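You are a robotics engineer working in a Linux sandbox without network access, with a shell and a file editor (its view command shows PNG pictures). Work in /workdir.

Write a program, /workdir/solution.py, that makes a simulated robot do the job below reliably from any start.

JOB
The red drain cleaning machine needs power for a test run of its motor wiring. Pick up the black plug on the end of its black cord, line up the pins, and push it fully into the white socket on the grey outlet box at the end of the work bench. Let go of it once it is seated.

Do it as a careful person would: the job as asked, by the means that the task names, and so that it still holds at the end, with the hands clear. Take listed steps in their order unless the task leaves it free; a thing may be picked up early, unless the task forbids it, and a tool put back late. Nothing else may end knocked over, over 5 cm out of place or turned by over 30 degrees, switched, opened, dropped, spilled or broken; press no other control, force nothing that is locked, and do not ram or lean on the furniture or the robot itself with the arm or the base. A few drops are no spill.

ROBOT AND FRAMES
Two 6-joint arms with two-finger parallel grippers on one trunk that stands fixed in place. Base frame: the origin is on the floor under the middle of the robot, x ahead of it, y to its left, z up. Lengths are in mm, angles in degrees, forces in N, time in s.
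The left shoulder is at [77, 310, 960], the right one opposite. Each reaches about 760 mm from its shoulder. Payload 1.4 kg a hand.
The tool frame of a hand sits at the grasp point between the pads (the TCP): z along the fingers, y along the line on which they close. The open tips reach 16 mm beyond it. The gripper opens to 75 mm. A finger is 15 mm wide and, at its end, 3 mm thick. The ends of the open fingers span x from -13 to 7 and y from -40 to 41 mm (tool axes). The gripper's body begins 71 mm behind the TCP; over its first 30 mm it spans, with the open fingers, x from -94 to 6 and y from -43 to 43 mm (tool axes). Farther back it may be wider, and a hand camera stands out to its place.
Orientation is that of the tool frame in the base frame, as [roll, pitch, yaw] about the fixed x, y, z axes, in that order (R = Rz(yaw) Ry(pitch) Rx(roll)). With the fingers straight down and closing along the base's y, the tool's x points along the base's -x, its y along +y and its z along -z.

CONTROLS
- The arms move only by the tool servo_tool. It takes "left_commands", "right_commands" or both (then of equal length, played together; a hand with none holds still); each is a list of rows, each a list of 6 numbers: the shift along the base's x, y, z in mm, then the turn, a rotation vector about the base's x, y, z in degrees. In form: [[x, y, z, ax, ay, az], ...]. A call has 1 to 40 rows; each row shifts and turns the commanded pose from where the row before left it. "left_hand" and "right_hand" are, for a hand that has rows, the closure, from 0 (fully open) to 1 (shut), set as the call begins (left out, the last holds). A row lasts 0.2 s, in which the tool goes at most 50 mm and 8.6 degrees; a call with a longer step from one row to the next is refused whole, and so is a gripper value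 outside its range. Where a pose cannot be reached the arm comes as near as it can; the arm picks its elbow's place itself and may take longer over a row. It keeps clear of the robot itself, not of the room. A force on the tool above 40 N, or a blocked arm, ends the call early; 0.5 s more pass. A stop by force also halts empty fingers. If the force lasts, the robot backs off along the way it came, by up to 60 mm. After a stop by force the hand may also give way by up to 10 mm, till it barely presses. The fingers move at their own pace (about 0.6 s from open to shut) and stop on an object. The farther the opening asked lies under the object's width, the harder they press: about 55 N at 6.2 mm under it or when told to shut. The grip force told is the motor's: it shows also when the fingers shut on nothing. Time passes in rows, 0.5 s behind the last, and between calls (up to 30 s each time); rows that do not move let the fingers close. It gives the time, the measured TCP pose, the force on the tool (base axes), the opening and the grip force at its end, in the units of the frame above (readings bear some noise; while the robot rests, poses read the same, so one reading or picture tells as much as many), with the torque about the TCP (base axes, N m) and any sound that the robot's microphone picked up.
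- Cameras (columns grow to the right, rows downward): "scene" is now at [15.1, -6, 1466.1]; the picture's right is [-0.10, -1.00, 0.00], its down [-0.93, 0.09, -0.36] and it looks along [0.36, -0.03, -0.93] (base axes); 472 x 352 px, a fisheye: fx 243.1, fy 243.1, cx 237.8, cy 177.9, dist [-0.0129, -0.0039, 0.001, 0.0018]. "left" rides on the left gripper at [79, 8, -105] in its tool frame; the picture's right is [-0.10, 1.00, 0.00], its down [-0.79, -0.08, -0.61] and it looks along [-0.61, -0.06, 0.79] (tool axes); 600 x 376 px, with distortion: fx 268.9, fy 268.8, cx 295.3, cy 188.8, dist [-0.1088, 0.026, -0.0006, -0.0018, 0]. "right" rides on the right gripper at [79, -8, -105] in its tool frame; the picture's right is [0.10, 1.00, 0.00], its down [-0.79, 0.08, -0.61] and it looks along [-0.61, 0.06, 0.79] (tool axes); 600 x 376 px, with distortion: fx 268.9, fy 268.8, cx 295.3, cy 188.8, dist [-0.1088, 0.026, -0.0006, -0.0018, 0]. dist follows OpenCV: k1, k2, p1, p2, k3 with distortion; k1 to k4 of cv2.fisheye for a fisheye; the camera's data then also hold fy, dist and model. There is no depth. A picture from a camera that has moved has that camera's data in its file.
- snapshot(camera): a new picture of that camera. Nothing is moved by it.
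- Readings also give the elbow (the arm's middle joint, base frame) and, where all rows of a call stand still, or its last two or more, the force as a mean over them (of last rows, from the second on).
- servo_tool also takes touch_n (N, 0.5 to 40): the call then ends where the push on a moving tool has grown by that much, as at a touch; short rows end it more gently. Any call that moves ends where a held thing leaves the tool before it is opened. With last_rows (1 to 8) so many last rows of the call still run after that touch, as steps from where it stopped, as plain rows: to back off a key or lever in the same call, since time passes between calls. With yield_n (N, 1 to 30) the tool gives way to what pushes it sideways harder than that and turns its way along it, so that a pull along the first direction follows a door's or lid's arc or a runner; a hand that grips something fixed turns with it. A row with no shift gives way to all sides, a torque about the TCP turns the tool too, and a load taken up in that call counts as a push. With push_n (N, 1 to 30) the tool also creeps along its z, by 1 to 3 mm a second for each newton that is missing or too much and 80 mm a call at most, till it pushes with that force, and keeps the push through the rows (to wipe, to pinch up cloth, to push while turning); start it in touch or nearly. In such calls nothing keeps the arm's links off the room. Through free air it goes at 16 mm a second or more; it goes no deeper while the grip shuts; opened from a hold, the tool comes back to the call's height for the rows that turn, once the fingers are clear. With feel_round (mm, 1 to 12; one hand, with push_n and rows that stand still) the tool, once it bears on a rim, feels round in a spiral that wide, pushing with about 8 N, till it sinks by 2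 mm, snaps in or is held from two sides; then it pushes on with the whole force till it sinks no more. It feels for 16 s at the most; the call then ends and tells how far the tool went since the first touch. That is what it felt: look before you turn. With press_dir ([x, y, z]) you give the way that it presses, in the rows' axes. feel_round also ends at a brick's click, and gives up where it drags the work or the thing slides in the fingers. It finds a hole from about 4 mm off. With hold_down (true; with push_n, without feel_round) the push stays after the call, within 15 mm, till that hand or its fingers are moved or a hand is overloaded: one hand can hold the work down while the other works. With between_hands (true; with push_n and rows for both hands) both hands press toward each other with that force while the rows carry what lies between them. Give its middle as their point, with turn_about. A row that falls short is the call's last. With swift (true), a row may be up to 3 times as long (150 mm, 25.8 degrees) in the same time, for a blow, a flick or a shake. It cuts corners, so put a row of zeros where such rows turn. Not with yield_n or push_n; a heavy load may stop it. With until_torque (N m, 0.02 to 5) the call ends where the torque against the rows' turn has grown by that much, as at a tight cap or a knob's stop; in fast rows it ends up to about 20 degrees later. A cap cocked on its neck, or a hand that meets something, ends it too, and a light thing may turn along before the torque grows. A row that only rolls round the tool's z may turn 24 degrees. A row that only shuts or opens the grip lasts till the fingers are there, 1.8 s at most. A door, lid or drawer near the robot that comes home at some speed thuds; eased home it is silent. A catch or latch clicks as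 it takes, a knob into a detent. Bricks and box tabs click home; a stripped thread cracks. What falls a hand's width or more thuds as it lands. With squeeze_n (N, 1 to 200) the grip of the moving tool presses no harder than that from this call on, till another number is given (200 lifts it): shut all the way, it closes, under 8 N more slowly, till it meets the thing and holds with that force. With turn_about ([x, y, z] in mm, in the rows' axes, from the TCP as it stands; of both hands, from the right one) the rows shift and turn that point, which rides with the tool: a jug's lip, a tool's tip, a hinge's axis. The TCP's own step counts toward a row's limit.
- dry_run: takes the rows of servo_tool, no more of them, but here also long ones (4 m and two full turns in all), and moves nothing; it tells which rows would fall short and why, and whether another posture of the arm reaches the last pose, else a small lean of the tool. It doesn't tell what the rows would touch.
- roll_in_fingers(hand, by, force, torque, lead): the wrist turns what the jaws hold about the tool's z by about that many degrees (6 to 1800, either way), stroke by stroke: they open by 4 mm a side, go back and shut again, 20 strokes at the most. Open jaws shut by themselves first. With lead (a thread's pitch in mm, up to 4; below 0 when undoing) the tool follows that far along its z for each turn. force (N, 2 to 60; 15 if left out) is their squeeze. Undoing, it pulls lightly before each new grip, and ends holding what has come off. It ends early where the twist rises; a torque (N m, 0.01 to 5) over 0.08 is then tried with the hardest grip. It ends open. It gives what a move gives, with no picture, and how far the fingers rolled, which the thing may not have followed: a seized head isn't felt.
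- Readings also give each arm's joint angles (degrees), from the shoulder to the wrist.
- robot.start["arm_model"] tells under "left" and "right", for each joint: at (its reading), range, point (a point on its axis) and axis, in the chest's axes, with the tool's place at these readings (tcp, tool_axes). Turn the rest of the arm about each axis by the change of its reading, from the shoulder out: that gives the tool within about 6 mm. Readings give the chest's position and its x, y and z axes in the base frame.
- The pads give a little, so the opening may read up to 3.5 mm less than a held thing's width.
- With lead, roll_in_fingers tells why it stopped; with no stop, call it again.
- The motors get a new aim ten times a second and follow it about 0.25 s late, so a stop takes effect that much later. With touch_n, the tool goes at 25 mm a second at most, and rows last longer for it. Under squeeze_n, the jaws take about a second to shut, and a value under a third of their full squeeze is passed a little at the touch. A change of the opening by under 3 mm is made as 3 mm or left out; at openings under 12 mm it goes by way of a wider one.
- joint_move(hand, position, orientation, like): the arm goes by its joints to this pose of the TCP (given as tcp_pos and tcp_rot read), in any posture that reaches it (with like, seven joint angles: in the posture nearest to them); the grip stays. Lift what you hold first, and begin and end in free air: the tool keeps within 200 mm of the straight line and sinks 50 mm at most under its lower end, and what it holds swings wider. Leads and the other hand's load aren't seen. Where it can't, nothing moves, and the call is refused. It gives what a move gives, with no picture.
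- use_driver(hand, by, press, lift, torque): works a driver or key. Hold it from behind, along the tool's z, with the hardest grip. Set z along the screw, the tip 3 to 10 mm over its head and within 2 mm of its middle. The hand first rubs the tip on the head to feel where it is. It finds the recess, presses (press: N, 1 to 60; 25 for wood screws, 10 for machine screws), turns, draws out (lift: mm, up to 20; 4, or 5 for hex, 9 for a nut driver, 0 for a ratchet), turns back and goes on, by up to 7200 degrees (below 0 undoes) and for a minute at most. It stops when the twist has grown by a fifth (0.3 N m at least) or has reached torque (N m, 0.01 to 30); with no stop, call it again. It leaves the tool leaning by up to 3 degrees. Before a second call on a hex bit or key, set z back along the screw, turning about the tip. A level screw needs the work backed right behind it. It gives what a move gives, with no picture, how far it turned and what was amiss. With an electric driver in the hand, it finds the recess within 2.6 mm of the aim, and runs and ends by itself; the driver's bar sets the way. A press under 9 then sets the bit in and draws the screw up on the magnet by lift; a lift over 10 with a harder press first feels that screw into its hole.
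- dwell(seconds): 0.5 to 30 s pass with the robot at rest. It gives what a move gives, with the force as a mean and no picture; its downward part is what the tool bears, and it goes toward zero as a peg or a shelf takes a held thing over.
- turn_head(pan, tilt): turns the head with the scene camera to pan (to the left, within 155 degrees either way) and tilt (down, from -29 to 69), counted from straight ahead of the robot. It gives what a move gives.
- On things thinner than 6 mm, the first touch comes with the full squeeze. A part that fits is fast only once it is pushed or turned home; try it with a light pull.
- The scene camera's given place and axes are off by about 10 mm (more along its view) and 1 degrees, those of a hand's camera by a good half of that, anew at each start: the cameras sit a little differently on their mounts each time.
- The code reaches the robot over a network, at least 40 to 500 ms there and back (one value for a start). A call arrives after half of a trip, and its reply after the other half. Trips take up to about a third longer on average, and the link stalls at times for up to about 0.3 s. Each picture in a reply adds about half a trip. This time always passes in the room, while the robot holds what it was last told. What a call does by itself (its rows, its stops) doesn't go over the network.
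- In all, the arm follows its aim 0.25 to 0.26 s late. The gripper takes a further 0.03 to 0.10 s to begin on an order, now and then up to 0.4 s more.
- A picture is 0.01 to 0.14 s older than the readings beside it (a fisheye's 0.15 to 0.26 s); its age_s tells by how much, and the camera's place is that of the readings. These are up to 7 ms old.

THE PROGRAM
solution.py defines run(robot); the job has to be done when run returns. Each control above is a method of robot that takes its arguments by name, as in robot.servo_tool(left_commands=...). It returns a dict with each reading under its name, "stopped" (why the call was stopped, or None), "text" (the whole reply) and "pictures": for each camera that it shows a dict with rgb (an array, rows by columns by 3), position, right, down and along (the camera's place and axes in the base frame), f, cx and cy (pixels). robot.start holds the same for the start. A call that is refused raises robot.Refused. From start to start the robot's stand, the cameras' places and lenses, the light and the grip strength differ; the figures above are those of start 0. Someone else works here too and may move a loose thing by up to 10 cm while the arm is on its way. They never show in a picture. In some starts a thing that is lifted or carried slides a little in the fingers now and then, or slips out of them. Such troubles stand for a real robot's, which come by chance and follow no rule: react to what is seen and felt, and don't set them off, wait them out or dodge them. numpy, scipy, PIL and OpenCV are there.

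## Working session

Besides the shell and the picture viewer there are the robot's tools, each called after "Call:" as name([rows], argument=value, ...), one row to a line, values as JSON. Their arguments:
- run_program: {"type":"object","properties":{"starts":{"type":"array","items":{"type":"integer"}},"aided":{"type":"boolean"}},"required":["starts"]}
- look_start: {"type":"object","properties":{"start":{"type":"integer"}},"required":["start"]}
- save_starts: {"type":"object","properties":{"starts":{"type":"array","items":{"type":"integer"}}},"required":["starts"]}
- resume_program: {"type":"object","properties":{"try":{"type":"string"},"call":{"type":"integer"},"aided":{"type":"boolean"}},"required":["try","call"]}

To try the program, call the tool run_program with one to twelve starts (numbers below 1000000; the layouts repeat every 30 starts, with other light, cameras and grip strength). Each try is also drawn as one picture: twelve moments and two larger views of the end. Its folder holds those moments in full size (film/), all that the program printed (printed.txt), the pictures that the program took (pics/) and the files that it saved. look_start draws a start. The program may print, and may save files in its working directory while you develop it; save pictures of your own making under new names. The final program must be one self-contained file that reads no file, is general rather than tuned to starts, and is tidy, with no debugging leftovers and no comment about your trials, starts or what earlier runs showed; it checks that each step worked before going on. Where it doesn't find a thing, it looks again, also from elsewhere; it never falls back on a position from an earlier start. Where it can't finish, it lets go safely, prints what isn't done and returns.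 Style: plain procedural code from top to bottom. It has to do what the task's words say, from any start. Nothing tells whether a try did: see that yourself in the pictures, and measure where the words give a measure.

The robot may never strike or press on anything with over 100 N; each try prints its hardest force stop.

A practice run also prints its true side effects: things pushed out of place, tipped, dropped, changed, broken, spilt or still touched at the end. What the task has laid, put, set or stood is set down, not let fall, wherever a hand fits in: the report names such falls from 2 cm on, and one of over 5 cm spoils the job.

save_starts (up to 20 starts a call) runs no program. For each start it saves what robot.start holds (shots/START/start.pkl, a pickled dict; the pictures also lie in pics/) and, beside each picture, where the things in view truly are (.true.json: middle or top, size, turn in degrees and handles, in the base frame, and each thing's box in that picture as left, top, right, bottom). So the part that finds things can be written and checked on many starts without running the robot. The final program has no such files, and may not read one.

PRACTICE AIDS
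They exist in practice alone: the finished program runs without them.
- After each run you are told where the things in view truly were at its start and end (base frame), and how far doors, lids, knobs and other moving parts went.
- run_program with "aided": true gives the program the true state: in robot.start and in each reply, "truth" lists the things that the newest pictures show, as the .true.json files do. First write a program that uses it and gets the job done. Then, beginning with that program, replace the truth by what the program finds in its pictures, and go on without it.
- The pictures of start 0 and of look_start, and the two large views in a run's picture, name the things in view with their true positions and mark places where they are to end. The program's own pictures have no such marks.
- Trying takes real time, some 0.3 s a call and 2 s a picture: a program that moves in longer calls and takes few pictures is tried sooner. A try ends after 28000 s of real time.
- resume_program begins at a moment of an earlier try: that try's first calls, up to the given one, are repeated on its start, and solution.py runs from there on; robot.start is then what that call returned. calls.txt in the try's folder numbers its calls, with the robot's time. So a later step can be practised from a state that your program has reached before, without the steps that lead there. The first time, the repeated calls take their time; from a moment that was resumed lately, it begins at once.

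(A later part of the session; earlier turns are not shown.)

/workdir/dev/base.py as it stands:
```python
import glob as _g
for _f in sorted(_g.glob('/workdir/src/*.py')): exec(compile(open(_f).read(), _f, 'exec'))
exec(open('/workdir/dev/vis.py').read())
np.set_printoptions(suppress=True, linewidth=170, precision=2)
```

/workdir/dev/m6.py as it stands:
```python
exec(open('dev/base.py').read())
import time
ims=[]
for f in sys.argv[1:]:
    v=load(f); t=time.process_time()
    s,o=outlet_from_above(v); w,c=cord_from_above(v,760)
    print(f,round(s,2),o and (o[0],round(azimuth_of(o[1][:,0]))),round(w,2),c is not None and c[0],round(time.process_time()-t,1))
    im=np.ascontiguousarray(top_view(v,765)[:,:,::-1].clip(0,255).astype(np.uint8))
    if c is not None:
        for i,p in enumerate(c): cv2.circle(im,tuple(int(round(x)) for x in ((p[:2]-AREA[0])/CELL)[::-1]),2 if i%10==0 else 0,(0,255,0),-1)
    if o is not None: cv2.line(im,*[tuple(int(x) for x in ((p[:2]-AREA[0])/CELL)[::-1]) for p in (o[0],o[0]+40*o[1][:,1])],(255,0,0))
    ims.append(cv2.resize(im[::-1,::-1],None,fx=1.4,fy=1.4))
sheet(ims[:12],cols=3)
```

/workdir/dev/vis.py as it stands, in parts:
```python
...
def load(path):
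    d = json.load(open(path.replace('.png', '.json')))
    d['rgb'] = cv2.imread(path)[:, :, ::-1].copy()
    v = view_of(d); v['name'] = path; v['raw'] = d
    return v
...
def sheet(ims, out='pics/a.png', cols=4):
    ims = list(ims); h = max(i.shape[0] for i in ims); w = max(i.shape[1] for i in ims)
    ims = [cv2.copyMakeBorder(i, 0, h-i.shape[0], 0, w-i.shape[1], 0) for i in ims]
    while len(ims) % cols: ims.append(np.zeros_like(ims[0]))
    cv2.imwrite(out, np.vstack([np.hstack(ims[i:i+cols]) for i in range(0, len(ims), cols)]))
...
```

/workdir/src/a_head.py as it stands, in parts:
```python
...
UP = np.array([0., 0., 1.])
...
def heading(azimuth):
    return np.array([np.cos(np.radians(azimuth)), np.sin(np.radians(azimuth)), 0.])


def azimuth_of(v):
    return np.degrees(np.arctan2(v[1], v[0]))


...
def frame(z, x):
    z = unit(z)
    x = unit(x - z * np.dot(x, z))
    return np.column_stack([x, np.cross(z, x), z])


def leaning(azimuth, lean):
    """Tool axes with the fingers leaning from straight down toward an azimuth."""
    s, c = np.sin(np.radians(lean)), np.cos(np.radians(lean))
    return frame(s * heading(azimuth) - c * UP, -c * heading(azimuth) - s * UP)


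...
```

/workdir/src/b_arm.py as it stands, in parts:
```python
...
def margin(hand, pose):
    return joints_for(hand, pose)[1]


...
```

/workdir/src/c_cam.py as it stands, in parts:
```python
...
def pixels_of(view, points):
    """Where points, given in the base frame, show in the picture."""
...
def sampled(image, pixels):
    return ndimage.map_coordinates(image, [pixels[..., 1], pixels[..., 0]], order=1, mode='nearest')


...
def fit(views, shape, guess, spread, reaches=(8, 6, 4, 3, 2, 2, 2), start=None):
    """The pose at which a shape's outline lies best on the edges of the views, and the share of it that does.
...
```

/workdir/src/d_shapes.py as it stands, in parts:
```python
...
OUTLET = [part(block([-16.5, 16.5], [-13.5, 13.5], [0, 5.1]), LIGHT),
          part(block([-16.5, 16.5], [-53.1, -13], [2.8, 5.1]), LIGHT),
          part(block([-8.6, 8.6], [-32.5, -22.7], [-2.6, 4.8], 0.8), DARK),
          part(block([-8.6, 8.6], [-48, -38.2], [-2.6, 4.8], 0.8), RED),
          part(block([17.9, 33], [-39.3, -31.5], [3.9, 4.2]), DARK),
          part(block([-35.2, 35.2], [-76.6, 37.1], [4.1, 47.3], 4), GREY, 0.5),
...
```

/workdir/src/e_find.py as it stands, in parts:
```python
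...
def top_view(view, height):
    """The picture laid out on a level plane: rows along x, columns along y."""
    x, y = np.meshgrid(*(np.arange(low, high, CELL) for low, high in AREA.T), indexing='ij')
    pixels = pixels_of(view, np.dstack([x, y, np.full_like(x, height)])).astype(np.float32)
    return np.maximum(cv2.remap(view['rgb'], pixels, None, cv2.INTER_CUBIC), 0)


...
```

```bash
cd /workdir; cat dev/vis.py; echo ------; cat dev/e9.py; echo ------; cat dev/e14.py; echo -----; cat dev/e11.py; echo ----; cat dev/e16.py; ls runs/021_start8 runs/021_start8/pics; cat runs/021_start8/printed.txt
```

```text
import json, glob, sys, os, pickle
def load(path):
    d = json.load(open(path.replace('.png', '.json')))
    d['rgb'] = cv2.imread(path)[:, :, ::-1].copy()
    v = view_of(d); v['name'] = path; v['raw'] = d
    return v
def draw(view, items, size=150, scale=4, at=None, label=''):
    outs = [outline(view, s, p) for s, p in items]
    px = np.vstack([o[1] for o in outs]) if outs else np.zeros((0, 2))
    c = np.array(at if at is not None else ((px.min(0)+px.max(0))/2 if len(px) else view['centre']), float)
    if size is None: size = int(max(60, (px.max(0)-px.min(0)).max()*1.25)); scale = 450/size
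    o = np.round(c-size/2)
    M = np.array([[scale, 0, -o[0]*scale], [0, scale, -o[1]*scale]])
    im = cv2.warpAffine(np.ascontiguousarray((255*(view['rgb'][:, :, ::-1]/255)**0.75).astype(np.uint8)), M, (int(round(size*scale)),)*2, flags=cv2.INTER_CUBIC)
    cols = [(0, 255, 0), (255, 0, 0), (255, 0, 255), (0, 0, 255), (255, 255, 0)]
    for ot in outs:
        for p, w in zip(ot[1], ot[3]): cv2.circle(im, tuple(int(x) for x in np.round((p-o)*scale*16)), 16, cols[w], -1, cv2.LINE_AA, 4)
    cv2.putText(im, '/'.join(view['name'].split('/')[-3::2])[:-4]+' '+label, (4, 16), 0, 0.45, (0, 255, 255), 1)
    return im
def sheet(ims, out='pics/a.png', cols=4):
    ims = list(ims); h = max(i.shape[0] for i in ims); w = max(i.shape[1] for i in ims)
    ims = [cv2.copyMakeBorder(i, 0, h-i.shape[0], 0, w-i.shape[1], 0) for i in ims]
    while len(ims) % cols: ims.append(np.zeros_like(ims[0]))
    cv2.imwrite(out, np.vstack([np.hstack(ims[i:i+cols]) for i in range(0, len(ims), cols)]))
def pnp(view, X, uv, guess):
    from scipy.optimize import least_squares
    r = least_squares(lambda d: np.append((pixels_of(view, placed(nudged(guess, d), X))-uv).ravel(), d*0.02), np.zeros(6))
    return nudged(guess, r.x)
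def fit_shape(views, poses, make, params, names, sig, spread, iters=8, reach=(4, 3, 2, 2, 2, 2, 2, 2, 2, 2, 2, 2), guesses=None):
    """joint refinement of shape parameters and per-view poses"""
    params = dict(params); p0 = np.array([params[n] for n in names]); K = len(names)
    for it in range(iters):
        shape = make(params); H = np.diag(1/np.array(sig, float)**2); g = -H@(np.array([params[n] for n in names])-p0); res = []
        alts = [make({**params, n: params[n]+0.1}) for n in names]
        for i, v in enumerate(views):
            gs = guesses[i] if guesses else poses[i]
            poses[i], share = fit([v], shape, gs, spread, reaches=(reach[it],)*2, start=poses[i])
            pts, px, nr, ways, wt = outline(v, shape, poses[i]); off, clear = edges_near(v, px, nr, ways, reach[it])
            Jp = np.array([100*((pixels_of(v, placed(nudged(poses[i], d), pts))-px)*nr).sum(1) for d in 0.01*np.eye(6)]).T
            # support function change of the owning part
            sup = lambda sh: np.array([(pixels_of(v, placed(poses[i], q['points']))@nr.T).max(0) for q in sh])
            own = np.array([np.abs((pts@q['planes'][:, :3].T+q['planes'][:, 3]).max(1))+1e3*(ways != q['way']) for q in shape]).argmin(0)
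            s0 = sup(shape); Js = np.array([10*(sup(a)-s0)[own, np.arange(len(own))] for a in alts]).T
            w = clear*wt/(1+(off/(0.4*reach[it]))**2)**2
            A = Jp.T*w@Jp+np.diag(1/np.array(spread, float)**2); B = Jp.T*w@Js
            of = chain(inverse(gs), poses[i]); gone = np.append(of[0], turn_of(of[1]))
            H += Js.T*w@Js-B.T@np.linalg.solve(A, B); g += Js.T*w@off-B.T@np.linalg.solve(A, Jp.T*w@off-gone/np.array(spread, float)**2); res.append(share)
        d = np.linalg.solve(H, g)
        for n, x in zip(names, d): params[n] += x
    print('shares', np.round(res, 2)); sd = np.sqrt(np.diag(np.linalg.inv(H)))
    print({n: round(float(params[n]), 2) for n in params}); print(dict(zip(names, sd.round(2).tolist())))
    return params, poses
------
def run(robot):
    robot = Spy(robot); st = begin(robot)
    print([find_mount(st, h) for h in HANDS], [vec(m) for m in st['mount'].values()])
    robot.turn_head(pan=5, tilt=52); take_view(st, 'scene')
    P = np.array(TRUTH['machine plug']['centre']); O = np.array(TRUTH['bench outlet']['centre'])
    C = P+[-58, 66, -7]
    R = leaning(52, 40)
    tip = lambda p: (p-R@np.array([0, 0, 14.]), R)
    move(st, left=(np.array([400, 330, 980.]), leaning(-40, 50)), right=tip(C+[-70, -70, 150]), widths={'right': 45})
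    move(st, right=tip(C+[0, 0, 40])); show(st, 'over', 'right')
    move(st, step=8, right=tip(C+[0, 0, -20])); show(st, 'down', 'right')
    print('grip', set_opening(st, 'right', 0))
    move(st, step=15, right=shifted(st['aim']['right'], [-20, -20, 170]))
    move(st, step=15, right=(np.array([520, 60, 1080.]), leaning(40, 70)))
    move(st, step=15, rest=5, right=(np.array([490, 30, 1110.]), leaning(45, 100))); show(st, 'hang', 'right')
    plug = (np.array([545, 70, 1000.]), turned(30*heading(135))@frame(-UP, heading(225)))
    for d in (120, 50, 15, 0):
        g = chain(plug, grip_in_plug(64))
        g = shifted(g, -d*g[1][:, 2])
        move(st, step=20, left=g, widths={'left': 62})
        for k in range(3):
            print('   dq', np.round(joints_for('left', g)[0]-joints_for('left', tool_pose(st, 'left'))[0], 2), 'e', np.round(joints_for('left', st['aim']['left'])[0]-joints_for('left', tool_pose(st, 'left'))[0], 2), st['play']['left'].round(1))
            steer(st, 'left', g, tries=1)
        show(st, d, 'left', g)
        v = take_view(st, 'left')
        if d == 120: plug, share = locate(v, PLUG, plug, [50, 50, 50, 12, 30, 20], 80, range(-30, 31, 10), (0.8, 0.9, 1, 1.1, 1.2))
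        else: plug, share = locate(v, PLUG, plug, [10, 10, 10, 6, 6, 6], 25, (-5, 0, 5), (0.95, 1, 1.05))
        print('   share', round(share, 2), 'centre', np.round(placed(plug, [0, 0, -8]), 1), 'Z', plug[1][:, 2].round(2), 'G', plug[1][:, 1].round(2)); sayplug(d)
    print('grip', set_opening(st, 'left', 0)); show(st, 'gripped', 'left', g)
    v = take_view(st, 'left'); sayplug('gripped')
    tool = tool_pose(st, 'left')
    plug, share = locate(v, PLUG, chain(tool, inverse(grip_in_plug(64))), [3, 6, 6, 10, 3, 3], 20, (0,), (0.95, 1, 1.05))
    held = chain(inverse(tool), plug)
    print(share, 'tool in plug', vec(inverse(held)), 'wanted', vec(grip_in_plug(64)))
    save(st, held=held, O=O)
------
def both(st, box, held):
    tool = tool_pose(st, 'left'); plug = None; views = []
    for h in HANDS:
        v = take_view(st, h)
        if plug is not None: v['screens'] += [(p, chain(box[h], plug)) for p in PLUG[:2]]
        else: v['screens'] += [(p, chain(tool, held)) for p in PLUG[:2]]
        box[h], share = locate(v, OUTLET, box[h], [15, 15, 15, 4, 4, 4], 40, (-4, 0, 4), (0.9, 0.95, 1, 1.05, 1.1))
        print('  box', h, round(share, 2), vec(box[h]))
        v['screens'] = [(p, chain(inverse(box[h]), w)) for p, w in v['screens'][:4]]
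        v['camera'] = chain(inverse(box[h]), v['camera']); views.append(v)
        if plug is None: plug = chain(inverse(box[h]), chain(tool, held))
        one, share = locate(v, PLUG, plug, [4, 4, 4, 5, 5, 5], 10)
        print('  plug', h, round(share, 2), vec(one))
    plug, share = fit(views, PLUG, plug, [4, 4, 4, 5, 5, 5], (4, 3, 2, 2, 2))
    print('  joint', round(share, 2), vec(plug)); sayplug('')
    return plug, chain(inverse(tool), chain(box['left'], plug))
def run(robot):
    robot, st, kw = restore(robot); held = kw['held']; O = kw['O']
    S = (O+[0, 0, 2], frame(-UP, heading(225))); box = {h: S for h in HANDS}
    at = lambda h: chain(shifted(box['left'], [0, 0, h]), inverse(held))
    rp = lambda a, g, z, az, lean: (placed(S, [a, g, -z]), leaning(az, lean))
    rp = lambda a, g, z, az, lean, roll=0: (placed(S, [a, g, -z]), leaning(az, lean)@turned([0, 0, roll]))
    box['left'] = (np.array([470, -106, 824.]), S[1])
    move(st, step=15, left=shifted(at(180), -110*heading(225)), right=rp(-30, -100, 260, 45, 90)); show(st, 'a', 'left'); show(st, 'a', 'right')
    move(st, step=15, left=at(110), right=rp(10, -140, 170, 55, 75)); show(st, 'b', 'left'); show(st, 'b', 'right')
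    for c in ((10, -140, 110, 60, 65), (20, -130, 80, 70, 55), (20, -120, 70, 70, 45, -25), (30, -100, 70, 50, 50, -55), (30, -100, 70, 50, 45, -85)):
        move(st, step=15, left=at(42), right=rp(*c)); show(st, c, 'left'); show(st, c, 'right')
        take_view(st, 'scene'); take_view(st, 'left'); take_view(st, 'right'); print(TRUTH['steel parts dish']['centre'], TRUTH['steel parts dish']['yaw']); sayplug('')
-----
def run(robot):
    robot, st, kw = restore(robot); held = kw['held']; O = kw['O']; box = kw['box']
    down = box['left'][1][:, 2]; down = unit(down-UP)
    print(down)
    g = shifted(tool_pose(st, 'left'), 22*down)
    steer(st, 'left', g, tries=2, step=8); show(st, 'near', 'left', g); take_view(st, 'left'); sayplug('')
    r = robot.servo_tool(left_commands=[[0]*6]*10, push_n=20, press_dir=list(map(float, down)), feel_round=6)
    print(r['text']); take_view(st, 'left'); take_view(st, 'right'); sayplug('')
    r = robot.servo_tool(left_commands=[[0]*6]*15, push_n=30, press_dir=list(map(float, down)))
    print(r['text']); take_view(st, 'left'); take_view(st, 'right'); sayplug('')
----
def run(robot):
    robot = Spy(robot); st = begin(robot)
    move(st, left=(np.array([340, 400, 1020.]), leaning(0, 15)), right=(np.array([300, -400, 1020.]), leaning(0, 15)))
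    robot.turn_head(pan=0, tilt=52)
    print([find_mount(st, h) for h in HANDS], [np.round(m[0], 1) for m in st['mount'].values()])
    take_view(st, 'scene')
runs/021_start8:
calls.txt
film
film.png
pics
printed.txt
solution.py

runs/021_start8/pics:
000_left.json
000_left.png
000_right.json
000_right.png
000_scene.json
000_scene.png
003_left.json
003_left.png
004_right.json
004_right.png
005_scene.json
005_scene.png
[np.True_, np.True_] [array([ 5.6, -2.9,  2.8]), array([-1.2, -2.9, -2.9])]
```

```bash
cd /workdir; python3 dev/m6.py runs/021_start*/pics/*[1-9]_scene.png; cat shots/0/pics/000_scene.true.json | head -c 3000
```

```text
   [ 735.  -132.5] 0.48 0.19
   [550.  547.5] 0.44 0.1
   [572.5  65. ] 0.43 0.59
   [ 877.5 -175. ] 0.39 0.13
   [792.5 277.5] 0.37 0.56
   [947.5 -50. ] 0.36 0.48
   [767.5 390. ] 0.35 0.1
   [497.5 525. ] 0.34 0.04
   [820. 435.] 0.33 0.09
   [ 962.5 -550. ] 0.33 0.18
   [ 962.5 -237.5] 0.33 0.2
   [ 500. -115.] 0.32 0.08
runs/021_start10/pics/005_scene.png 0.62 None 0.59 [572.5  65.  764. ] 2.1
   [507.5 547.5] 0.59 0.33
   [607.5 117.5] 0.46 0.55
   [775. -80.] 0.43 0.27
   [855.  -82.5] 0.38 0.07
   [ 182.5 -477.5] 0.37 0.41
   [795.  437.5] 0.35 0.13
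   [175.  407.5] 0.35 0.41
   [ 902.5 -112.5] 0.35 0.18
   [965.  15.] 0.35 0.53
   [817.5 330. ] 0.35 0.53
   [842.5 480. ] 0.33 0.13
   [ 550. -135.] 0.33 0.05
runs/021_start11/pics/006_scene.png 0.62 None 0.55 [607.5 117.5 764. ] 2.1
   [ 780. -120.] 0.5 0.27
   [150. 500.] 0.44 0.25
   [635.  85.] 0.44 0.63
   [150. 340.] 0.42 0.2
   [150.  257.5] 0.41 0.29
   [ 997.5 -550. ] 0.39 0.3
   [855. 295.] 0.38 0.6
   [830. 410.] 0.38 0.2
   [ 912.5 -132.5] 0.36 0.16
   [ 932.5 -160. ] 0.36 0.21
   [ 425. -550.] 0.35 0.23
   [ 997.5 -195. ] 0.34 0.18
runs/021_start12/pics/006_scene.png 0.62 None 0.63 [635.  85. 764.] 2.1
   [502.5 547.5] 0.62 0.54
   [785.  -82.5] 0.49 0.24
   [687.5 -77.5] 0.49 0.25
   [535. 120.] 0.46 0.66
   [890.    7.5] 0.42 0.57
   [750. 335.] 0.41 0.62
   [730. 440.] 0.37 0.24
   [455. -60.] 0.35 0.08
   [ 472.5 -135. ] 0.35 0.37
   [782.5 487.5] 0.35 0.24
   [ 462.5 -550. ] 0.33 0.44
   [ 997.5 -130. ] 0.32 0.36
runs/021_start13/pics/005_scene.png 0.62 None 0.66 [535. 120. 764.] 2.0
   [ 997.5 -195. ] 0.48 0.14
   [525.  547.5] 0.47 0.35
   [ 805. -125.] 0.47 0.27
   [650.  75.] 0.42 0.53
   [187.5 407.5] 0.39 0.4
   [ 177.5 -467.5] 0.37 0.54
   [ 942.5 -165. ] 0.36 0.14
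   [870.  277.5] 0.34 0.45
   [850.  392.5] 0.33 0.11
   [905.  437.5] 0.32 0.1
   [ 570. -105.] 0.32 0.08
   [ 585. -180.] 0.32 0.12
runs/021_start8/pics/005_scene.png 0.62 None 0.54 [ 177.5 -467.5  764. ] 2.1
   [477.5 547.5] 0.6 0.38
   [670.  -82.5] 0.5 0.38
   [517.5 115. ] 0.46 0.6
   [860.    7.5] 0.41 0.19
   [150. 475.] 0.4 0.3
   [732.5 325. ] 0.4 0.55
   [150. 295.] 0.37 0.33
   [150. 165.] 0.37 0.27
   [150. 210.] 0.37 0.14
   [752.5 -95. ] 0.36 0.24
   [712.5 432.5] 0.36 0.18
   [ 432.5 -550. ] 0.35 0.37
runs/021_start9/pics/005_scene.png 0.62 None 0.6 [517.5 115.  764. ] 2.2
{"time_s": 0.0, "things": [{"name": "machine plug", "centre": [641.0, 82.0, 772.0], "size": [30.0, 24.0, 52.0], "yaw": 135.0, "tilt": 90, "foot_top_z": [760.0, 784.0], "box": [190, 93, 207, 105]}, {"name": "bench outlet", "centre": [585.0, -129.0, 806.0], "size": [33.0, 27.0, 5.0], "yaw": -135.0, "tilt": 0, "foot_top_z": [803.0, 808.0]}, {"name": "outlet test button", "centre": [605.0, -149.0, 808.0], "handles": [[605.0, -149.0, 810.0]], "moves": "slides", "axis": [0.0, 0.0, -1.0], "now": -0.0, "shut_open": [0.0, 2.0]}, {"name": "outlet reset button", "centre": [616.0, -160.0, 808.0], "handles": [[616.0, -160.0, 810.0]], "moves": "slides", "axis": [0.0, 0.0, -1.0], "now": -0.0, "shut_open": [0.0, 2.0]}]}
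```

View /workdir/pics/a.png

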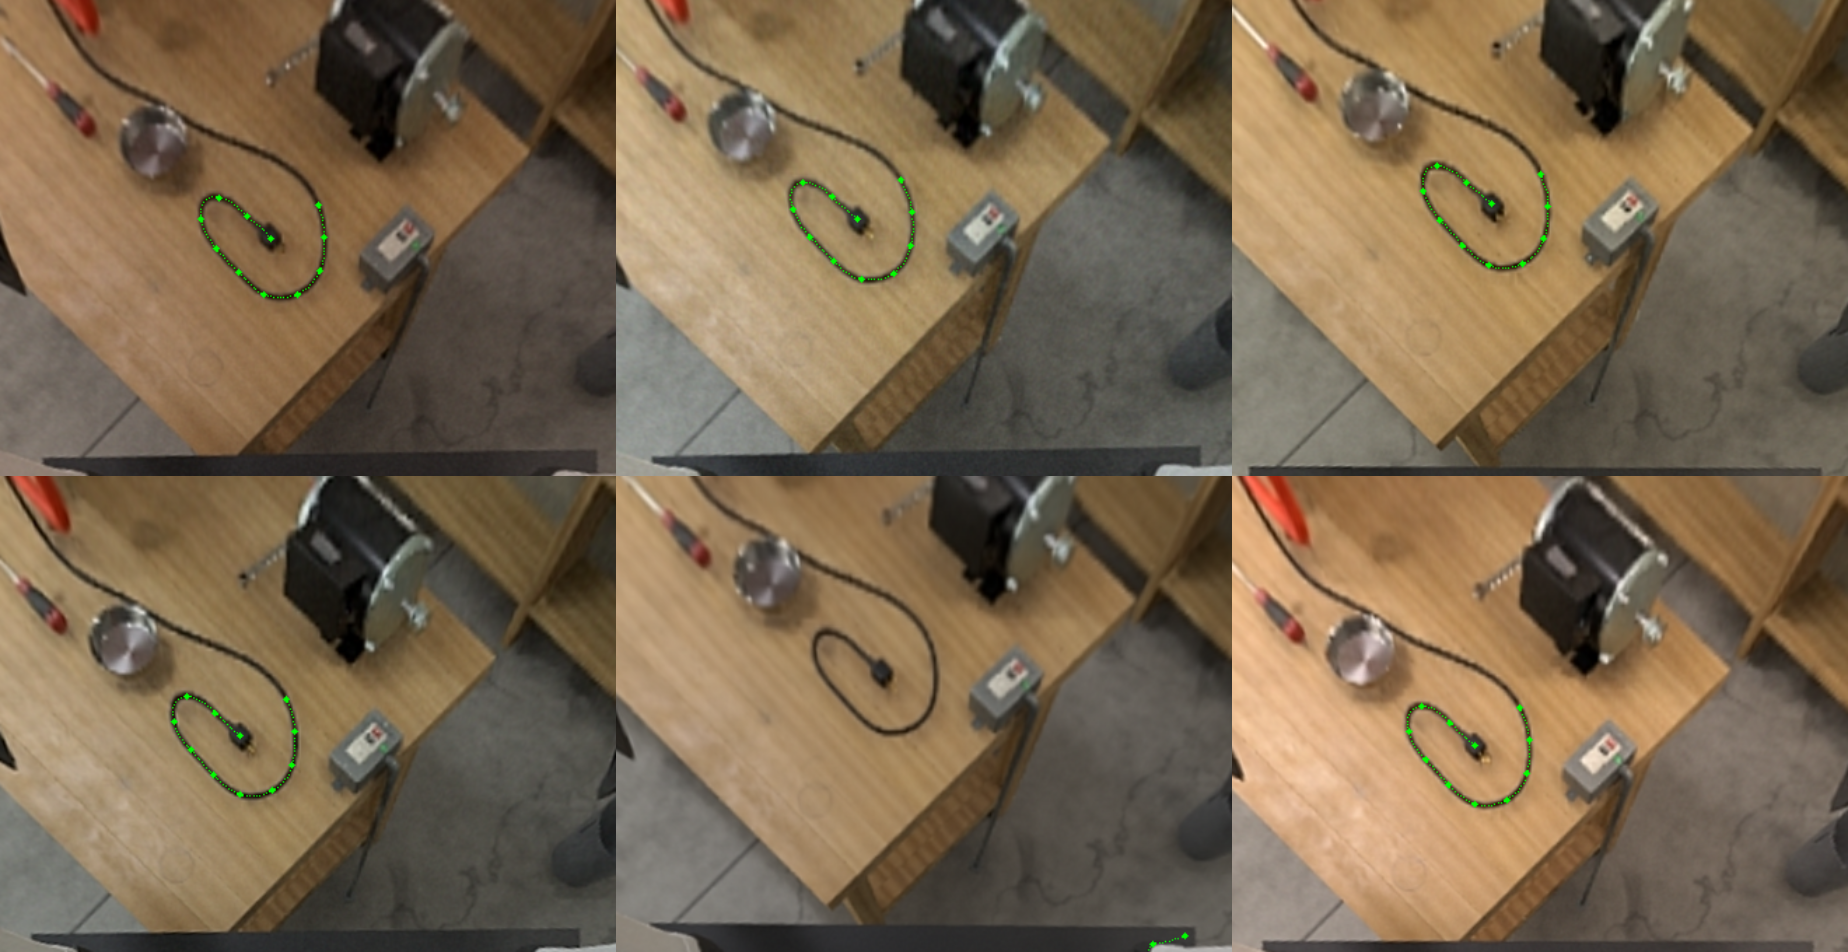

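```bash
cd /workdir; cat > dev/m7.py <<'E'
exec(open('dev/base.py').read())
ims=[]
T={0:(585,-129),1:(479,-94),2:(514,-129),3:(549,-94)}
for f in sorted(glob.glob('runs/021_start*/pics/*[1-9]_scene.png')):
    v=load(f); n=int(f.split('start')[1].split('/')[0]); o=np.array(T[n%4])
    top=top_view(v,807); i,j=((o-AREA[0])/CELL).astype(int)
    im=top[i-40:i+40,j-45:j+35,::-1].clip(0,255).astype(np.uint8)[::-1,::-1]
    ims.append(cv2.resize(im,None,fx=4,fy=4,interpolation=cv2.INTER_CUBIC))
sheet(ims,cols=3)
E
python3 dev/m7.py
```

```text
(no output)
```

View /workdir/pics/a.png

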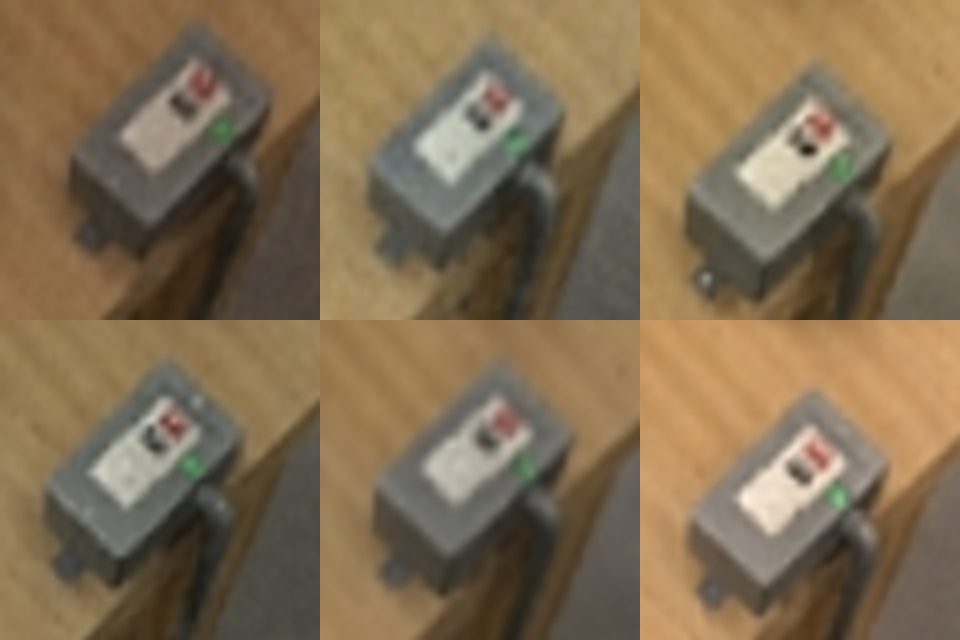

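```bash
cd /workdir; cat > src/e_find.py <<'E'
# ---------------------------------------------------------------- finding things from above

CELL = 2.5                                  # mm a pixel in a top view
AREA = np.array([[200., -550.], [1000., 550.]])
BENCH_GUESS = 760.                          # a work bench's usual height; the hands feel for it later
STRIDE = 6.                                 # mm between the points of a traced cord


def top_view(view, height):
    """The picture laid out on a level plane: rows along x, columns along y."""
    x, y = np.meshgrid(*(np.arange(low, high, CELL) for low, high in AREA.T), indexing='ij')
    pixels = pixels_of(view, np.dstack([x, y, np.full_like(x, height)])).astype(np.float32)
    return np.maximum(cv2.remap(view['rgb'], pixels, None, cv2.INTER_CUBIC), 0)


def in_top_view(image, points):
    return sampled(image, ((points[..., :2] - AREA[0]) / CELL)[..., ::-1])


def disc(diameter):
    size = int(diameter / CELL / 2) * 2 + 1
    return cv2.getStructuringElement(cv2.MORPH_ELLIPSE, (size, size))


def outlet_from_above(view):
    """The outlet's rough pose, from its grey top with white plate, black and red button; None if not seen."""
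    height = BENCH_GUESS + OUTLET[5]['points'][:, 2].max()
    top = top_view(view, height)
    r, g, b = np.moveaxis(top / (cv2.blur(top.mean(axis=2), (41, 41))[..., None] + 20), 2, 0)
    colours = np.dstack([(r + g + b) / 3, 1.5 * (r - g), 1.5 * (g - b)]).astype(np.float32)
    patches = [(0, [1.4, 0.05, 0.1]), (1, [1.3, 0.05, 0.1]), (2, [0.4, 0, 0]), (3, [0.8, 0.8, 0.05])]
    best, pose = 0., None
    for yaw in range(0, 360, 10):
        axes = frame(-UP, heading(yaw))
        pattern = np.full((27, 27, 3), [0.8, 0, 0], np.float32)
        for index, colour in patches:
            corners = (OUTLET[index]['points'] + [0, 20, 0]) @ axes.T[:, 1::-1] / CELL + 13
            cv2.fillConvexPoly(pattern, cv2.convexHull(np.round(corners * 16).astype(np.int32)), colour, shift=4)
        match = cv2.matchTemplate(colours, cv2.GaussianBlur(pattern, (0, 0), 1), cv2.TM_CCOEFF_NORMED)
        if match.max() > best:
            middle = AREA[0] + CELL * (np.array(np.unravel_index(match.argmax(), match.shape)) + 13)
            best, pose = match.max(), (np.append(middle, height) + 20 * axes[:, 1], axes)
    pose, share = fit([view], OUTLET, pose, [5, 5, 0.1, 0.1, 0.1, 6], (3, 2, 2, 2))
    print('   outlet', best, share)
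    return pose if best > 0.68 else None


def traced_from(ridge, start, steps=100):
    """The best smooth path along a thin dark line from a point, and how clear it is at each of its points."""
    ways = np.arange(0., 360., 10.)
    paths = np.tile(np.append(start, 0.), (len(ways), 1, 1))
    scores = np.zeros(len(ways))
    for step in range(steps):
        bends = np.array([0.]) if step < 4 else np.array([-15, -8, -3, 0, 3, 8, 15.])
        parents = np.repeat(np.arange(len(ways)), len(bends))
        bend = np.tile(bends, len(ways))
        way = ways[parents] + bend
        ahead = np.column_stack([np.cos(np.radians(way)), np.sin(np.radians(way))])
        point = paths[parents, -1, :2] + STRIDE * ahead
        middle, left, right = (in_top_view(ridge, point + d * ahead[:, ::-1] * [-1, 1]) for d in (0, -11, 11))
        clear = middle - (step >= 4) * (left + right) / 2
        score = scores[parents] + clear - 0.0006 * bend ** 2
        order = np.argsort(-score)
        _, first = np.unique(np.round(np.column_stack([point / 2, way % 360 / 6]))[order], axis=0, return_index=True)
        kept = order[np.sort(first)[:150]]
        paths = np.concatenate([paths[parents[kept]], np.column_stack([point, clear])[kept, None]], axis=1)
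        ways, scores = way[kept], score[kept]
    return paths[0, :, :2], paths[0, :, 2]


def cord_from_above(view, bench):
    """Points along the cord, from the middle of the plug on; None if not seen.

    The plug is a dark lump of its own size with bare wood round it, from which a long dark line runs.
    """
    top = top_view(view, bench + 5)
    light = top.mean(axis=2)
    ground = cv2.morphologyEx(cv2.medianBlur(light, 5), cv2.MORPH_CLOSE, disc(70))
    dark = 1 - light / (cv2.blur(ground, (9, 9)) + 5)
    wood = ((top[..., 0] - top[..., 2] > 0.35 * light + 5) & (dark < 0.4)).astype(np.float32)
    ring = disc(100) - np.pad(disc(60), 8)
    lumps = cv2.GaussianBlur(cv2.morphologyEx(dark, cv2.MORPH_OPEN, disc(20)), (0, 0), 3)
    lumps *= cv2.filter2D(wood, -1, ring / ring.sum()) * (1 - cv2.blur(wood, (7, 7)))
    peaks = np.argwhere((lumps == cv2.dilate(lumps, disc(40))) & (lumps > 0.15))
    best, cord = 0.1, None
    for peak in sorted(peaks, key=lambda peak: -lumps[tuple(peak)])[:6]:
        path, clear = traced_from(dark, AREA[0] + CELL * peak)
        worth = np.sort(clear[5:75])[:50].mean() * lumps[tuple(peak)]
        print('  ', path[0], round(lumps[tuple(peak)], 2), round(worth, 2))
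        if worth > best:
            best, cord = worth, np.column_stack([path, np.full(len(path), bench + 4)])
    return cord


E
cat > dev/m6.py <<'E'
exec(open('dev/base.py').read())
import time
ims=[]
for f in sys.argv[1:]:
    v=load(f); t=time.process_time()
    o=outlet_from_above(v); c=cord_from_above(v,760)
    print(f,o and (o[0],round(azimuth_of(o[1][:,0]))),c is not None and c[0],round(time.process_time()-t,1))
    im=np.ascontiguousarray(top_view(v,765)[:,:,::-1].clip(0,255).astype(np.uint8))
    if c is not None:
        for i,p in enumerate(c): cv2.circle(im,tuple(int(round(x)) for x in ((p[:2]-AREA[0])/CELL)[::-1]),2 if i%10==0 else 0,(0,255,0),-1)
    if o is not None: cv2.line(im,*[tuple(int(x) for x in ((p[:2]-AREA[0])/CELL)[::-1]) for p in (o[0],o[0]+40*o[1][:,1])],(255,0,0))
    ims.append(im[::-1,::-1])
sheet(ims[:12],cols=4)
E
python3 dev/m6.py runs/021_start*/pics/*[1-9]_scene.png; python3 dev/m6.py shots/*/pics/000_scene.png | grep -v '^   \['
```

```text
   outlet 0.77384114 0.8671875
   [ 740.  -137.5] 0.65 0.12
   [572.5  65. ] 0.57 0.34
   [547.5 547.5] 0.53 0.05
   [ 760.  -447.5] 0.4 0.07
   [812.5 430. ] 0.4 0.03
   [767.5 390. ] 0.38 0.04
runs/021_start10/pics/005_scene.png (array([ 526.2 , -140.77,  807.3 ]), -133) [572.5  65.  764. ] 1.2
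   outlet 0.78592753 0.8667573652505721
   [607.5 117.5] 0.54 0.3
   [760.  -87.5] 0.45 0.12
   [837.5 475. ] 0.4 0.05
   [795.  437.5] 0.37 0.05
   [ 752.5 -400. ] 0.33 0.05
   [997.5 432.5] 0.27 0.07
runs/021_start11/pics/006_scene.png (array([553.19, -89.72, 807.3 ]), -131) [607.5 117.5 764. ] 1.2
   outlet 0.8110691 0.8916542724100637
   [ 785.  -127.5] 0.6 0.16
   [630.  85.] 0.55 0.35
   [ 802.5 -375. ] 0.47 0.13
   [ 997.5 -550. ] 0.44 0.13
   [830. 410.] 0.4 0.08
   [880. 450.] 0.39 0.08
runs/021_start12/pics/006_scene.png (array([ 575.58, -125.86,  807.3 ]), -136) [630.  85. 764.] 1.1
   outlet 0.7817592 0.8600499290749871
   [685.  -87.5] 0.53 0.22
   [535. 120.] 0.53 0.35
   [777.5 482.5] 0.38 0.09
   [732.5 442.5] 0.38 0.09
   [ 720.  -407.5] 0.34 0.06
   [930.  437.5] 0.28 0.07
runs/021_start13/pics/005_scene.png (array([480.82, -86.96, 807.3 ]), -133) [535. 120. 764.] 1.1
   outlet 0.789989 0.8322104522060152
   [647.5  75. ] 0.54 0.29
   [ 797.5 -132.5] 0.49 0.13
   [ 817.5 -372.5] 0.46 0.11
   [897.5 430. ] 0.38 0.04
   [850.  392.5] 0.37 0.04
   [ 770.  -432.5] 0.35 0.08
runs/021_start8/pics/005_scene.png (array([ 590.37, -127.97,  807.3 ]), -137) [647.5  75.  764. ] 1.2
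   outlet 0.771873 0.8394685030454477
   [670. -90.] 0.59 0.22
   [477.5 547.5] 0.59 0.23
   [517.5 115. ] 0.55 0.33
   [760.  472.5] 0.39 0.06
   [715.  432.5] 0.37 0.07
   [ 697.5 -410. ] 0.36 0.06
runs/021_start9/pics/005_scene.png (array([462.87, -90.63, 807.3 ]), -133) [517.5 115.  764. ] 1.1
   outlet 0.5709138 0.3432344257196847
shots/0/pics/000_scene.png None [622.5  87.5 764. ] 1.2
   outlet 0.58709025 0.21376379966688155
shots/1/pics/000_scene.png None [465. 175. 764.] 1.2
   outlet 0.76718086 0.7871274363202619
shots/10/pics/000_scene.png (array([ 531.57, -134.25,  807.3 ]), -134) [502.5 112.5 764. ] 1.1
   outlet 0.7060146 0.6581167557682217
shots/11/pics/000_scene.png (array([544.83, -91.28, 807.3 ]), -133) [592.5 110.  764. ] 1.1
   outlet 0.6123602 0.20157914781920466
shots/12/pics/000_scene.png None [512.5 112.5 764. ] 1.2
   outlet 0.57528675 0.3332248714622064
shots/13/pics/000_scene.png None [455. 180. 764.] 1.1
   outlet 0.5852588 0.278984868795885
shots/14/pics/000_scene.png None False 1.1
   outlet 0.5757231 0.17813500067617322
shots/15/pics/000_scene.png None [607.5 125.  764. ] 1.3
   outlet 0.6158573 0.3377365497100648
shots/16/pics/000_scene.png None [200.  50. 764.] 1.1
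   outlet 0.8008361 0.842413972077219
shots/17/pics/000_scene.png (array([ 534.46, -141.63,  807.3 ]), -137) [510.  112.5 764. ] 1.1
   outlet 0.5852531 0.2152945636956701
shots/18/pics/000_scene.png None [447.5  57.5 764. ] 1.1
   outlet 0.68779826 0.6818814197574463
shots/19/pics/000_scene.png (array([ 530.49, -134.34,  807.3 ]), -135) [587.5  72.5 764. ] 1.2
   outlet 0.60021466 0.28690500087179455
shots/2/pics/000_scene.png None [337.5 185.  764. ] 1.2
   outlet 0.6454366 0.26353399947907963
shots/20/pics/000_scene.png None [612.5 107.5 764. ] 1.1
   outlet 0.5784052 0.22965936485997462
shots/21/pics/000_scene.png None [585.  75. 764.] 1.2
   outlet 0.5927657 0.27778269787106197
shots/22/pics/000_scene.png None [625.  147.5 764. ] 1.2
   outlet 0.77055967 0.8392946752582041
shots/23/pics/000_scene.png (array([ 532.19, -124.12,  807.3 ]), -135) [505. 150. 764.] 1.2
   outlet 0.7044468 0.7666660310043951
shots/24/pics/000_scene.png (array([542.44, -83.52, 807.3 ]), -135) [595.  122.5 764. ] 1.3
   outlet 0.6042722 0.14793277794728021
shots/25/pics/000_scene.png None [612.5  80.  764. ] 1.2
   outlet 0.6327183 0.3459830739667706
shots/26/pics/000_scene.png None [740. -85. 764.] 1.2
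   outlet 0.60902846 0.18771033926692515
shots/27/pics/000_scene.png None [560. 165. 764.] 1.3
   outlet 0.58518773 0.3197529175923099
shots/28/pics/000_scene.png None False 0.8
   outlet 0.78805757 0.7805636592941911
shots/29/pics/000_scene.png (array([550.75, -97.42, 807.3 ]), -136) [760.  -97.5 764. ] 1.2
   outlet 0.75246227 0.7881178683422154
shots/3/pics/000_scene.png (array([553.45, -94.93, 807.3 ]), -136) [607.5 110.  764. ] 1.2
   outlet 0.5762373 0.3577658163301895
shots/4/pics/000_scene.png None [642.5  72.5 764. ] 1.3
   outlet 0.67595977 0.8017178800879556
shots/5/pics/000_scene.png None [490. 160. 764.] 1.2
   outlet 0.61395663 0.28864563147471217
shots/6/pics/000_scene.png None [565.  75. 764.] 1.2
   outlet 0.57918125 0.23003764079889996
shots/7/pics/000_scene.png None [630.  127.5 764. ] 1.2
   outlet 0.7728287 0.8043361642812077
shots/8/pics/000_scene.png (array([ 592.52, -140.21,  807.3 ]), -137) [647.5  62.5 764. ] 1.2
   outlet 0.61556476 0.187624027108633
shots/9/pics/000_scene.png None [520. 120. 764.] 1.1
```

```bash
cd /workdir; python3 - <<'E'
import re
s=open('src/e_find.py').read()
s=s.replace("""    ring = disc(100) - np.pad(disc(60), 8)
""","""    ring = disc(100) - np.pad(disc(60), 8)
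    bare = np.clip((cv2.filter2D(wood, -1, ring / ring.sum()) - 0.45) / 0.35, 0, 1)
""").replace("lumps *= cv2.filter2D(wood, -1, ring / ring.sum()) * (1","lumps *= bare * (1")
s=s.replace("""    print('   outlet', best, share)
    return pose if best > 0.68 else None""","""    return pose if best > 0.65 and share > 0.6 else None""")
open('src/e_find.py','w').write(s)
E
python3 dev/m6.py runs/021_start*/pics/*[1-9]_scene.png
cat > dev/m8.py <<'E'
exec(open('dev/base.py').read())
P={0:(641,82),1:(535,117),2:(570,82),3:(605,118)}
v=load('runs/021_start13/pics/005_scene.png'); c=cord_from_above(v,760); c=c-c[0]
print(np.column_stack([np.arange(len(c))*6,c[:,:2]])[::5].T.round())
for L in range(4):
    cord=c+[P[L][0]-6,P[L][1]-6,764]
    print('L',L)
    for i in range(50,76,3):
        az=azimuth_of(cord[i-3]-cord[i+3]); out=[]
        for m in (0,-15,-30):
            ok=[l for l in range(0,50,2) for R in [leaning(az+m,l)] if min(margin('right',(cord[i]+[0,0,h]-14*R[:,2],R)) for h in (-15,60))>=5]
            out.append((m,ok[0] if ok else None))
        print('  s',i*6,cord[i,:2].round(),round(az),out)
E
python3 dev/m8.py
```

```text
   [ 737.5 -140. ] 0.72 0.17
   [552.5 547.5] 0.61 0.05
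   [572.5  65. ] 0.6 0.35
   [767.5 390. ] 0.43 0.04
   [810.  427.5] 0.42 0.04
   [ 762.5 -450. ] 0.36 0.07
runs/021_start10/pics/005_scene.png (array([ 526.2 , -140.77,  807.3 ]), -133) [572.5  65.  764. ] 1.1
   [605.  117.5] 0.58 0.32
   [797.5 437.5] 0.44 0.06
   [832.5 470. ] 0.43 0.06
   [745. -80.] 0.34 0.09
   [997.5 432.5] 0.29 0.08
   [217.5 142.5] 0.28 0.06
runs/021_start11/pics/006_scene.png (array([553.19, -89.72, 807.3 ]), -131) [605.  117.5 764. ] 1.2
   [ 782.5 -127.5] 0.6 0.16
   [ 802.5 -377.5] 0.58 0.16
   [632.5  85. ] 0.58 0.36
   [ 997.5 -550. ] 0.45 0.14
   [832.5 410. ] 0.44 0.09
   [882.5 452.5] 0.4 0.08
runs/021_start12/pics/006_scene.png (array([ 575.58, -125.86,  807.3 ]), -136) [632.5  85.  764. ] 1.1
   [535. 120.] 0.57 0.37
   [732.5 440. ] 0.45 0.11
   [682.5 -90. ] 0.45 0.19
   [780. 485.] 0.42 0.1
   [927.5 437.5] 0.33 0.08
   [ 722.5 -407.5] 0.26 0.05
runs/021_start13/pics/005_scene.png (array([480.82, -86.96, 807.3 ]), -133) [535. 120. 764.] 1.1
   [ 817.5 -372.5] 0.57 0.14
   [650.  75.] 0.57 0.3
   [852.5 392.5] 0.42 0.05
   [897.5 432.5] 0.4 0.04
   [255. 120.] 0.39 0.09
   [ 792.5 -137.5] 0.33 0.09
runs/021_start8/pics/005_scene.png (array([ 590.37, -127.97,  807.3 ]), -137) [650.  75. 764.] 1.2
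   [477.5 547.5] 0.62 0.24
   [667.5 -92.5] 0.58 0.21
   [517.5 115. ] 0.57 0.34
   [715.  432.5] 0.42 0.07
   [760.  472.5] 0.41 0.07
   [ 700. -410.] 0.3 0.05
runs/021_start9/pics/005_scene.png (array([462.87, -90.63, 807.3 ]), -133) [517.5 115.  764. ] 1.1
   [535. 120.] 0.57 0.37
   [732.5 440. ] 0.45 0.11
   [682.5 -90. ] 0.45 0.19
   [780. 485.] 0.42 0.1
   [927.5 437.5] 0.33 0.08
   [ 722.5 -407.5] 0.26 0.05
[[   0.   30.   60.   90.  120.  150.  180.  210.  240.  270.  300.  330.  360.  390.  420.  450.  480.  510.  540.  570.  600.]
 [   0.   20.   41.   60.   71.   55.   25.   -2.  -25.  -48.  -70.  -90. -105. -108.  -98.  -79.  -52.  -22.    8.   37.   65.]
 [   0.   23.   44.   67.   95.  118.  117.  107.   88.   68.   48.   25.   -0.  -30.  -58.  -81.  -94.  -98.  -98.  -93.  -82.]]
L 0
  s 300 [565. 124.] 45 [(0, 44), (-15, 44), (-30, 48)]
  s 318 [552. 111.] 49 [(0, 40), (-15, 40), (-30, 42)]
  s 336 [541.  97.] 56 [(0, 36), (-15, 36), (-30, 36)]
  s 354 [532.  81.] 67 [(0, 34), (-15, 32), (-30, 32)]
  s 372 [527.  64.] 82 [(0, 36), (-15, 32), (-30, 28)]
  s 390 [527.  46.] 98 [(0, 46), (-15, 34), (-30, 28)]
  s 408 [532.  29.] 110 [(0, None), (-15, 42), (-30, 30)]
  s 426 [540.  12.] 124 [(0, None), (-15, None), (-30, 40)]
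  s 444 [552.  -1.] 138 [(0, None), (-15, None), (-30, None)]
L 1
  s 300 [459. 159.] 45 [(0, 32), (-15, 34), (-30, 36)]
  s 318 [446. 146.] 49 [(0, 28), (-15, 28), (-30, 30)]
  s 336 [435. 132.] 56 [(0, 24), (-15, 24), (-30, 26)]
  s 354 [426. 116.] 67 [(0, 20), (-15, 20), (-30, 20)]
  s 372 [421.  99.] 82 [(0, 18), (-15, 18), (-30, 16)]
  s 390 [421.  81.] 98 [(0, 16), (-15, 14), (-30, 14)]
  s 408 [426.  64.] 110 [(0, 14), (-15, 12), (-30, 12)]
  s 426 [434.  47.] 124 [(0, 10), (-15, 10), (-30, 10)]
  s 444 [446.  34.] 138 [(0, 0), (-15, 10), (-30, 10)]
L 2
  s 300 [494. 124.] 45 [(0, 32), (-15, 32), (-30, 34)]
  s 318 [481. 111.] 49 [(0, 28), (-15, 28), (-30, 30)]
  s 336 [470.  97.] 56 [(0, 24), (-15, 24), (-30, 24)]
  s 354 [461.  81.] 67 [(0, 20), (-15, 20), (-30, 20)]
  s 372 [456.  64.] 82 [(0, 18), (-15, 18), (-30, 16)]
  s 390 [456.  46.] 98 [(0, 16), (-15, 16), (-30, 14)]
  s 408 [461.  29.] 110 [(0, 16), (-15, 14), (-30, 12)]
  s 426 [469.  12.] 124 [(0, None), (-15, 12), (-30, 12)]
  s 444 [481.  -1.] 138 [(0, 0), (-15, None), (-30, 14)]
L 3
  s 300 [529. 160.] 45 [(0, 42), (-15, 44), (-30, 48)]
  s 318 [516. 147.] 49 [(0, 38), (-15, 40), (-30, 42)]
  s 336 [505. 133.] 56 [(0, 36), (-15, 34), (-30, 36)]
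  s 354 [496. 117.] 67 [(0, 32), (-15, 32), (-30, 32)]
  s 372 [491. 100.] 82 [(0, 32), (-15, 30), (-30, 28)]
  s 390 [491.  82.] 98 [(0, 38), (-15, 30), (-30, 26)]
  s 408 [496.  65.] 110 [(0, None), (-15, 34), (-30, 28)]
  s 426 [504.  48.] 124 [(0, None), (-15, None), (-30, 32)]
  s 444 [516.  35.] 138 [(0, None), (-15, None), (-30, None)]
```

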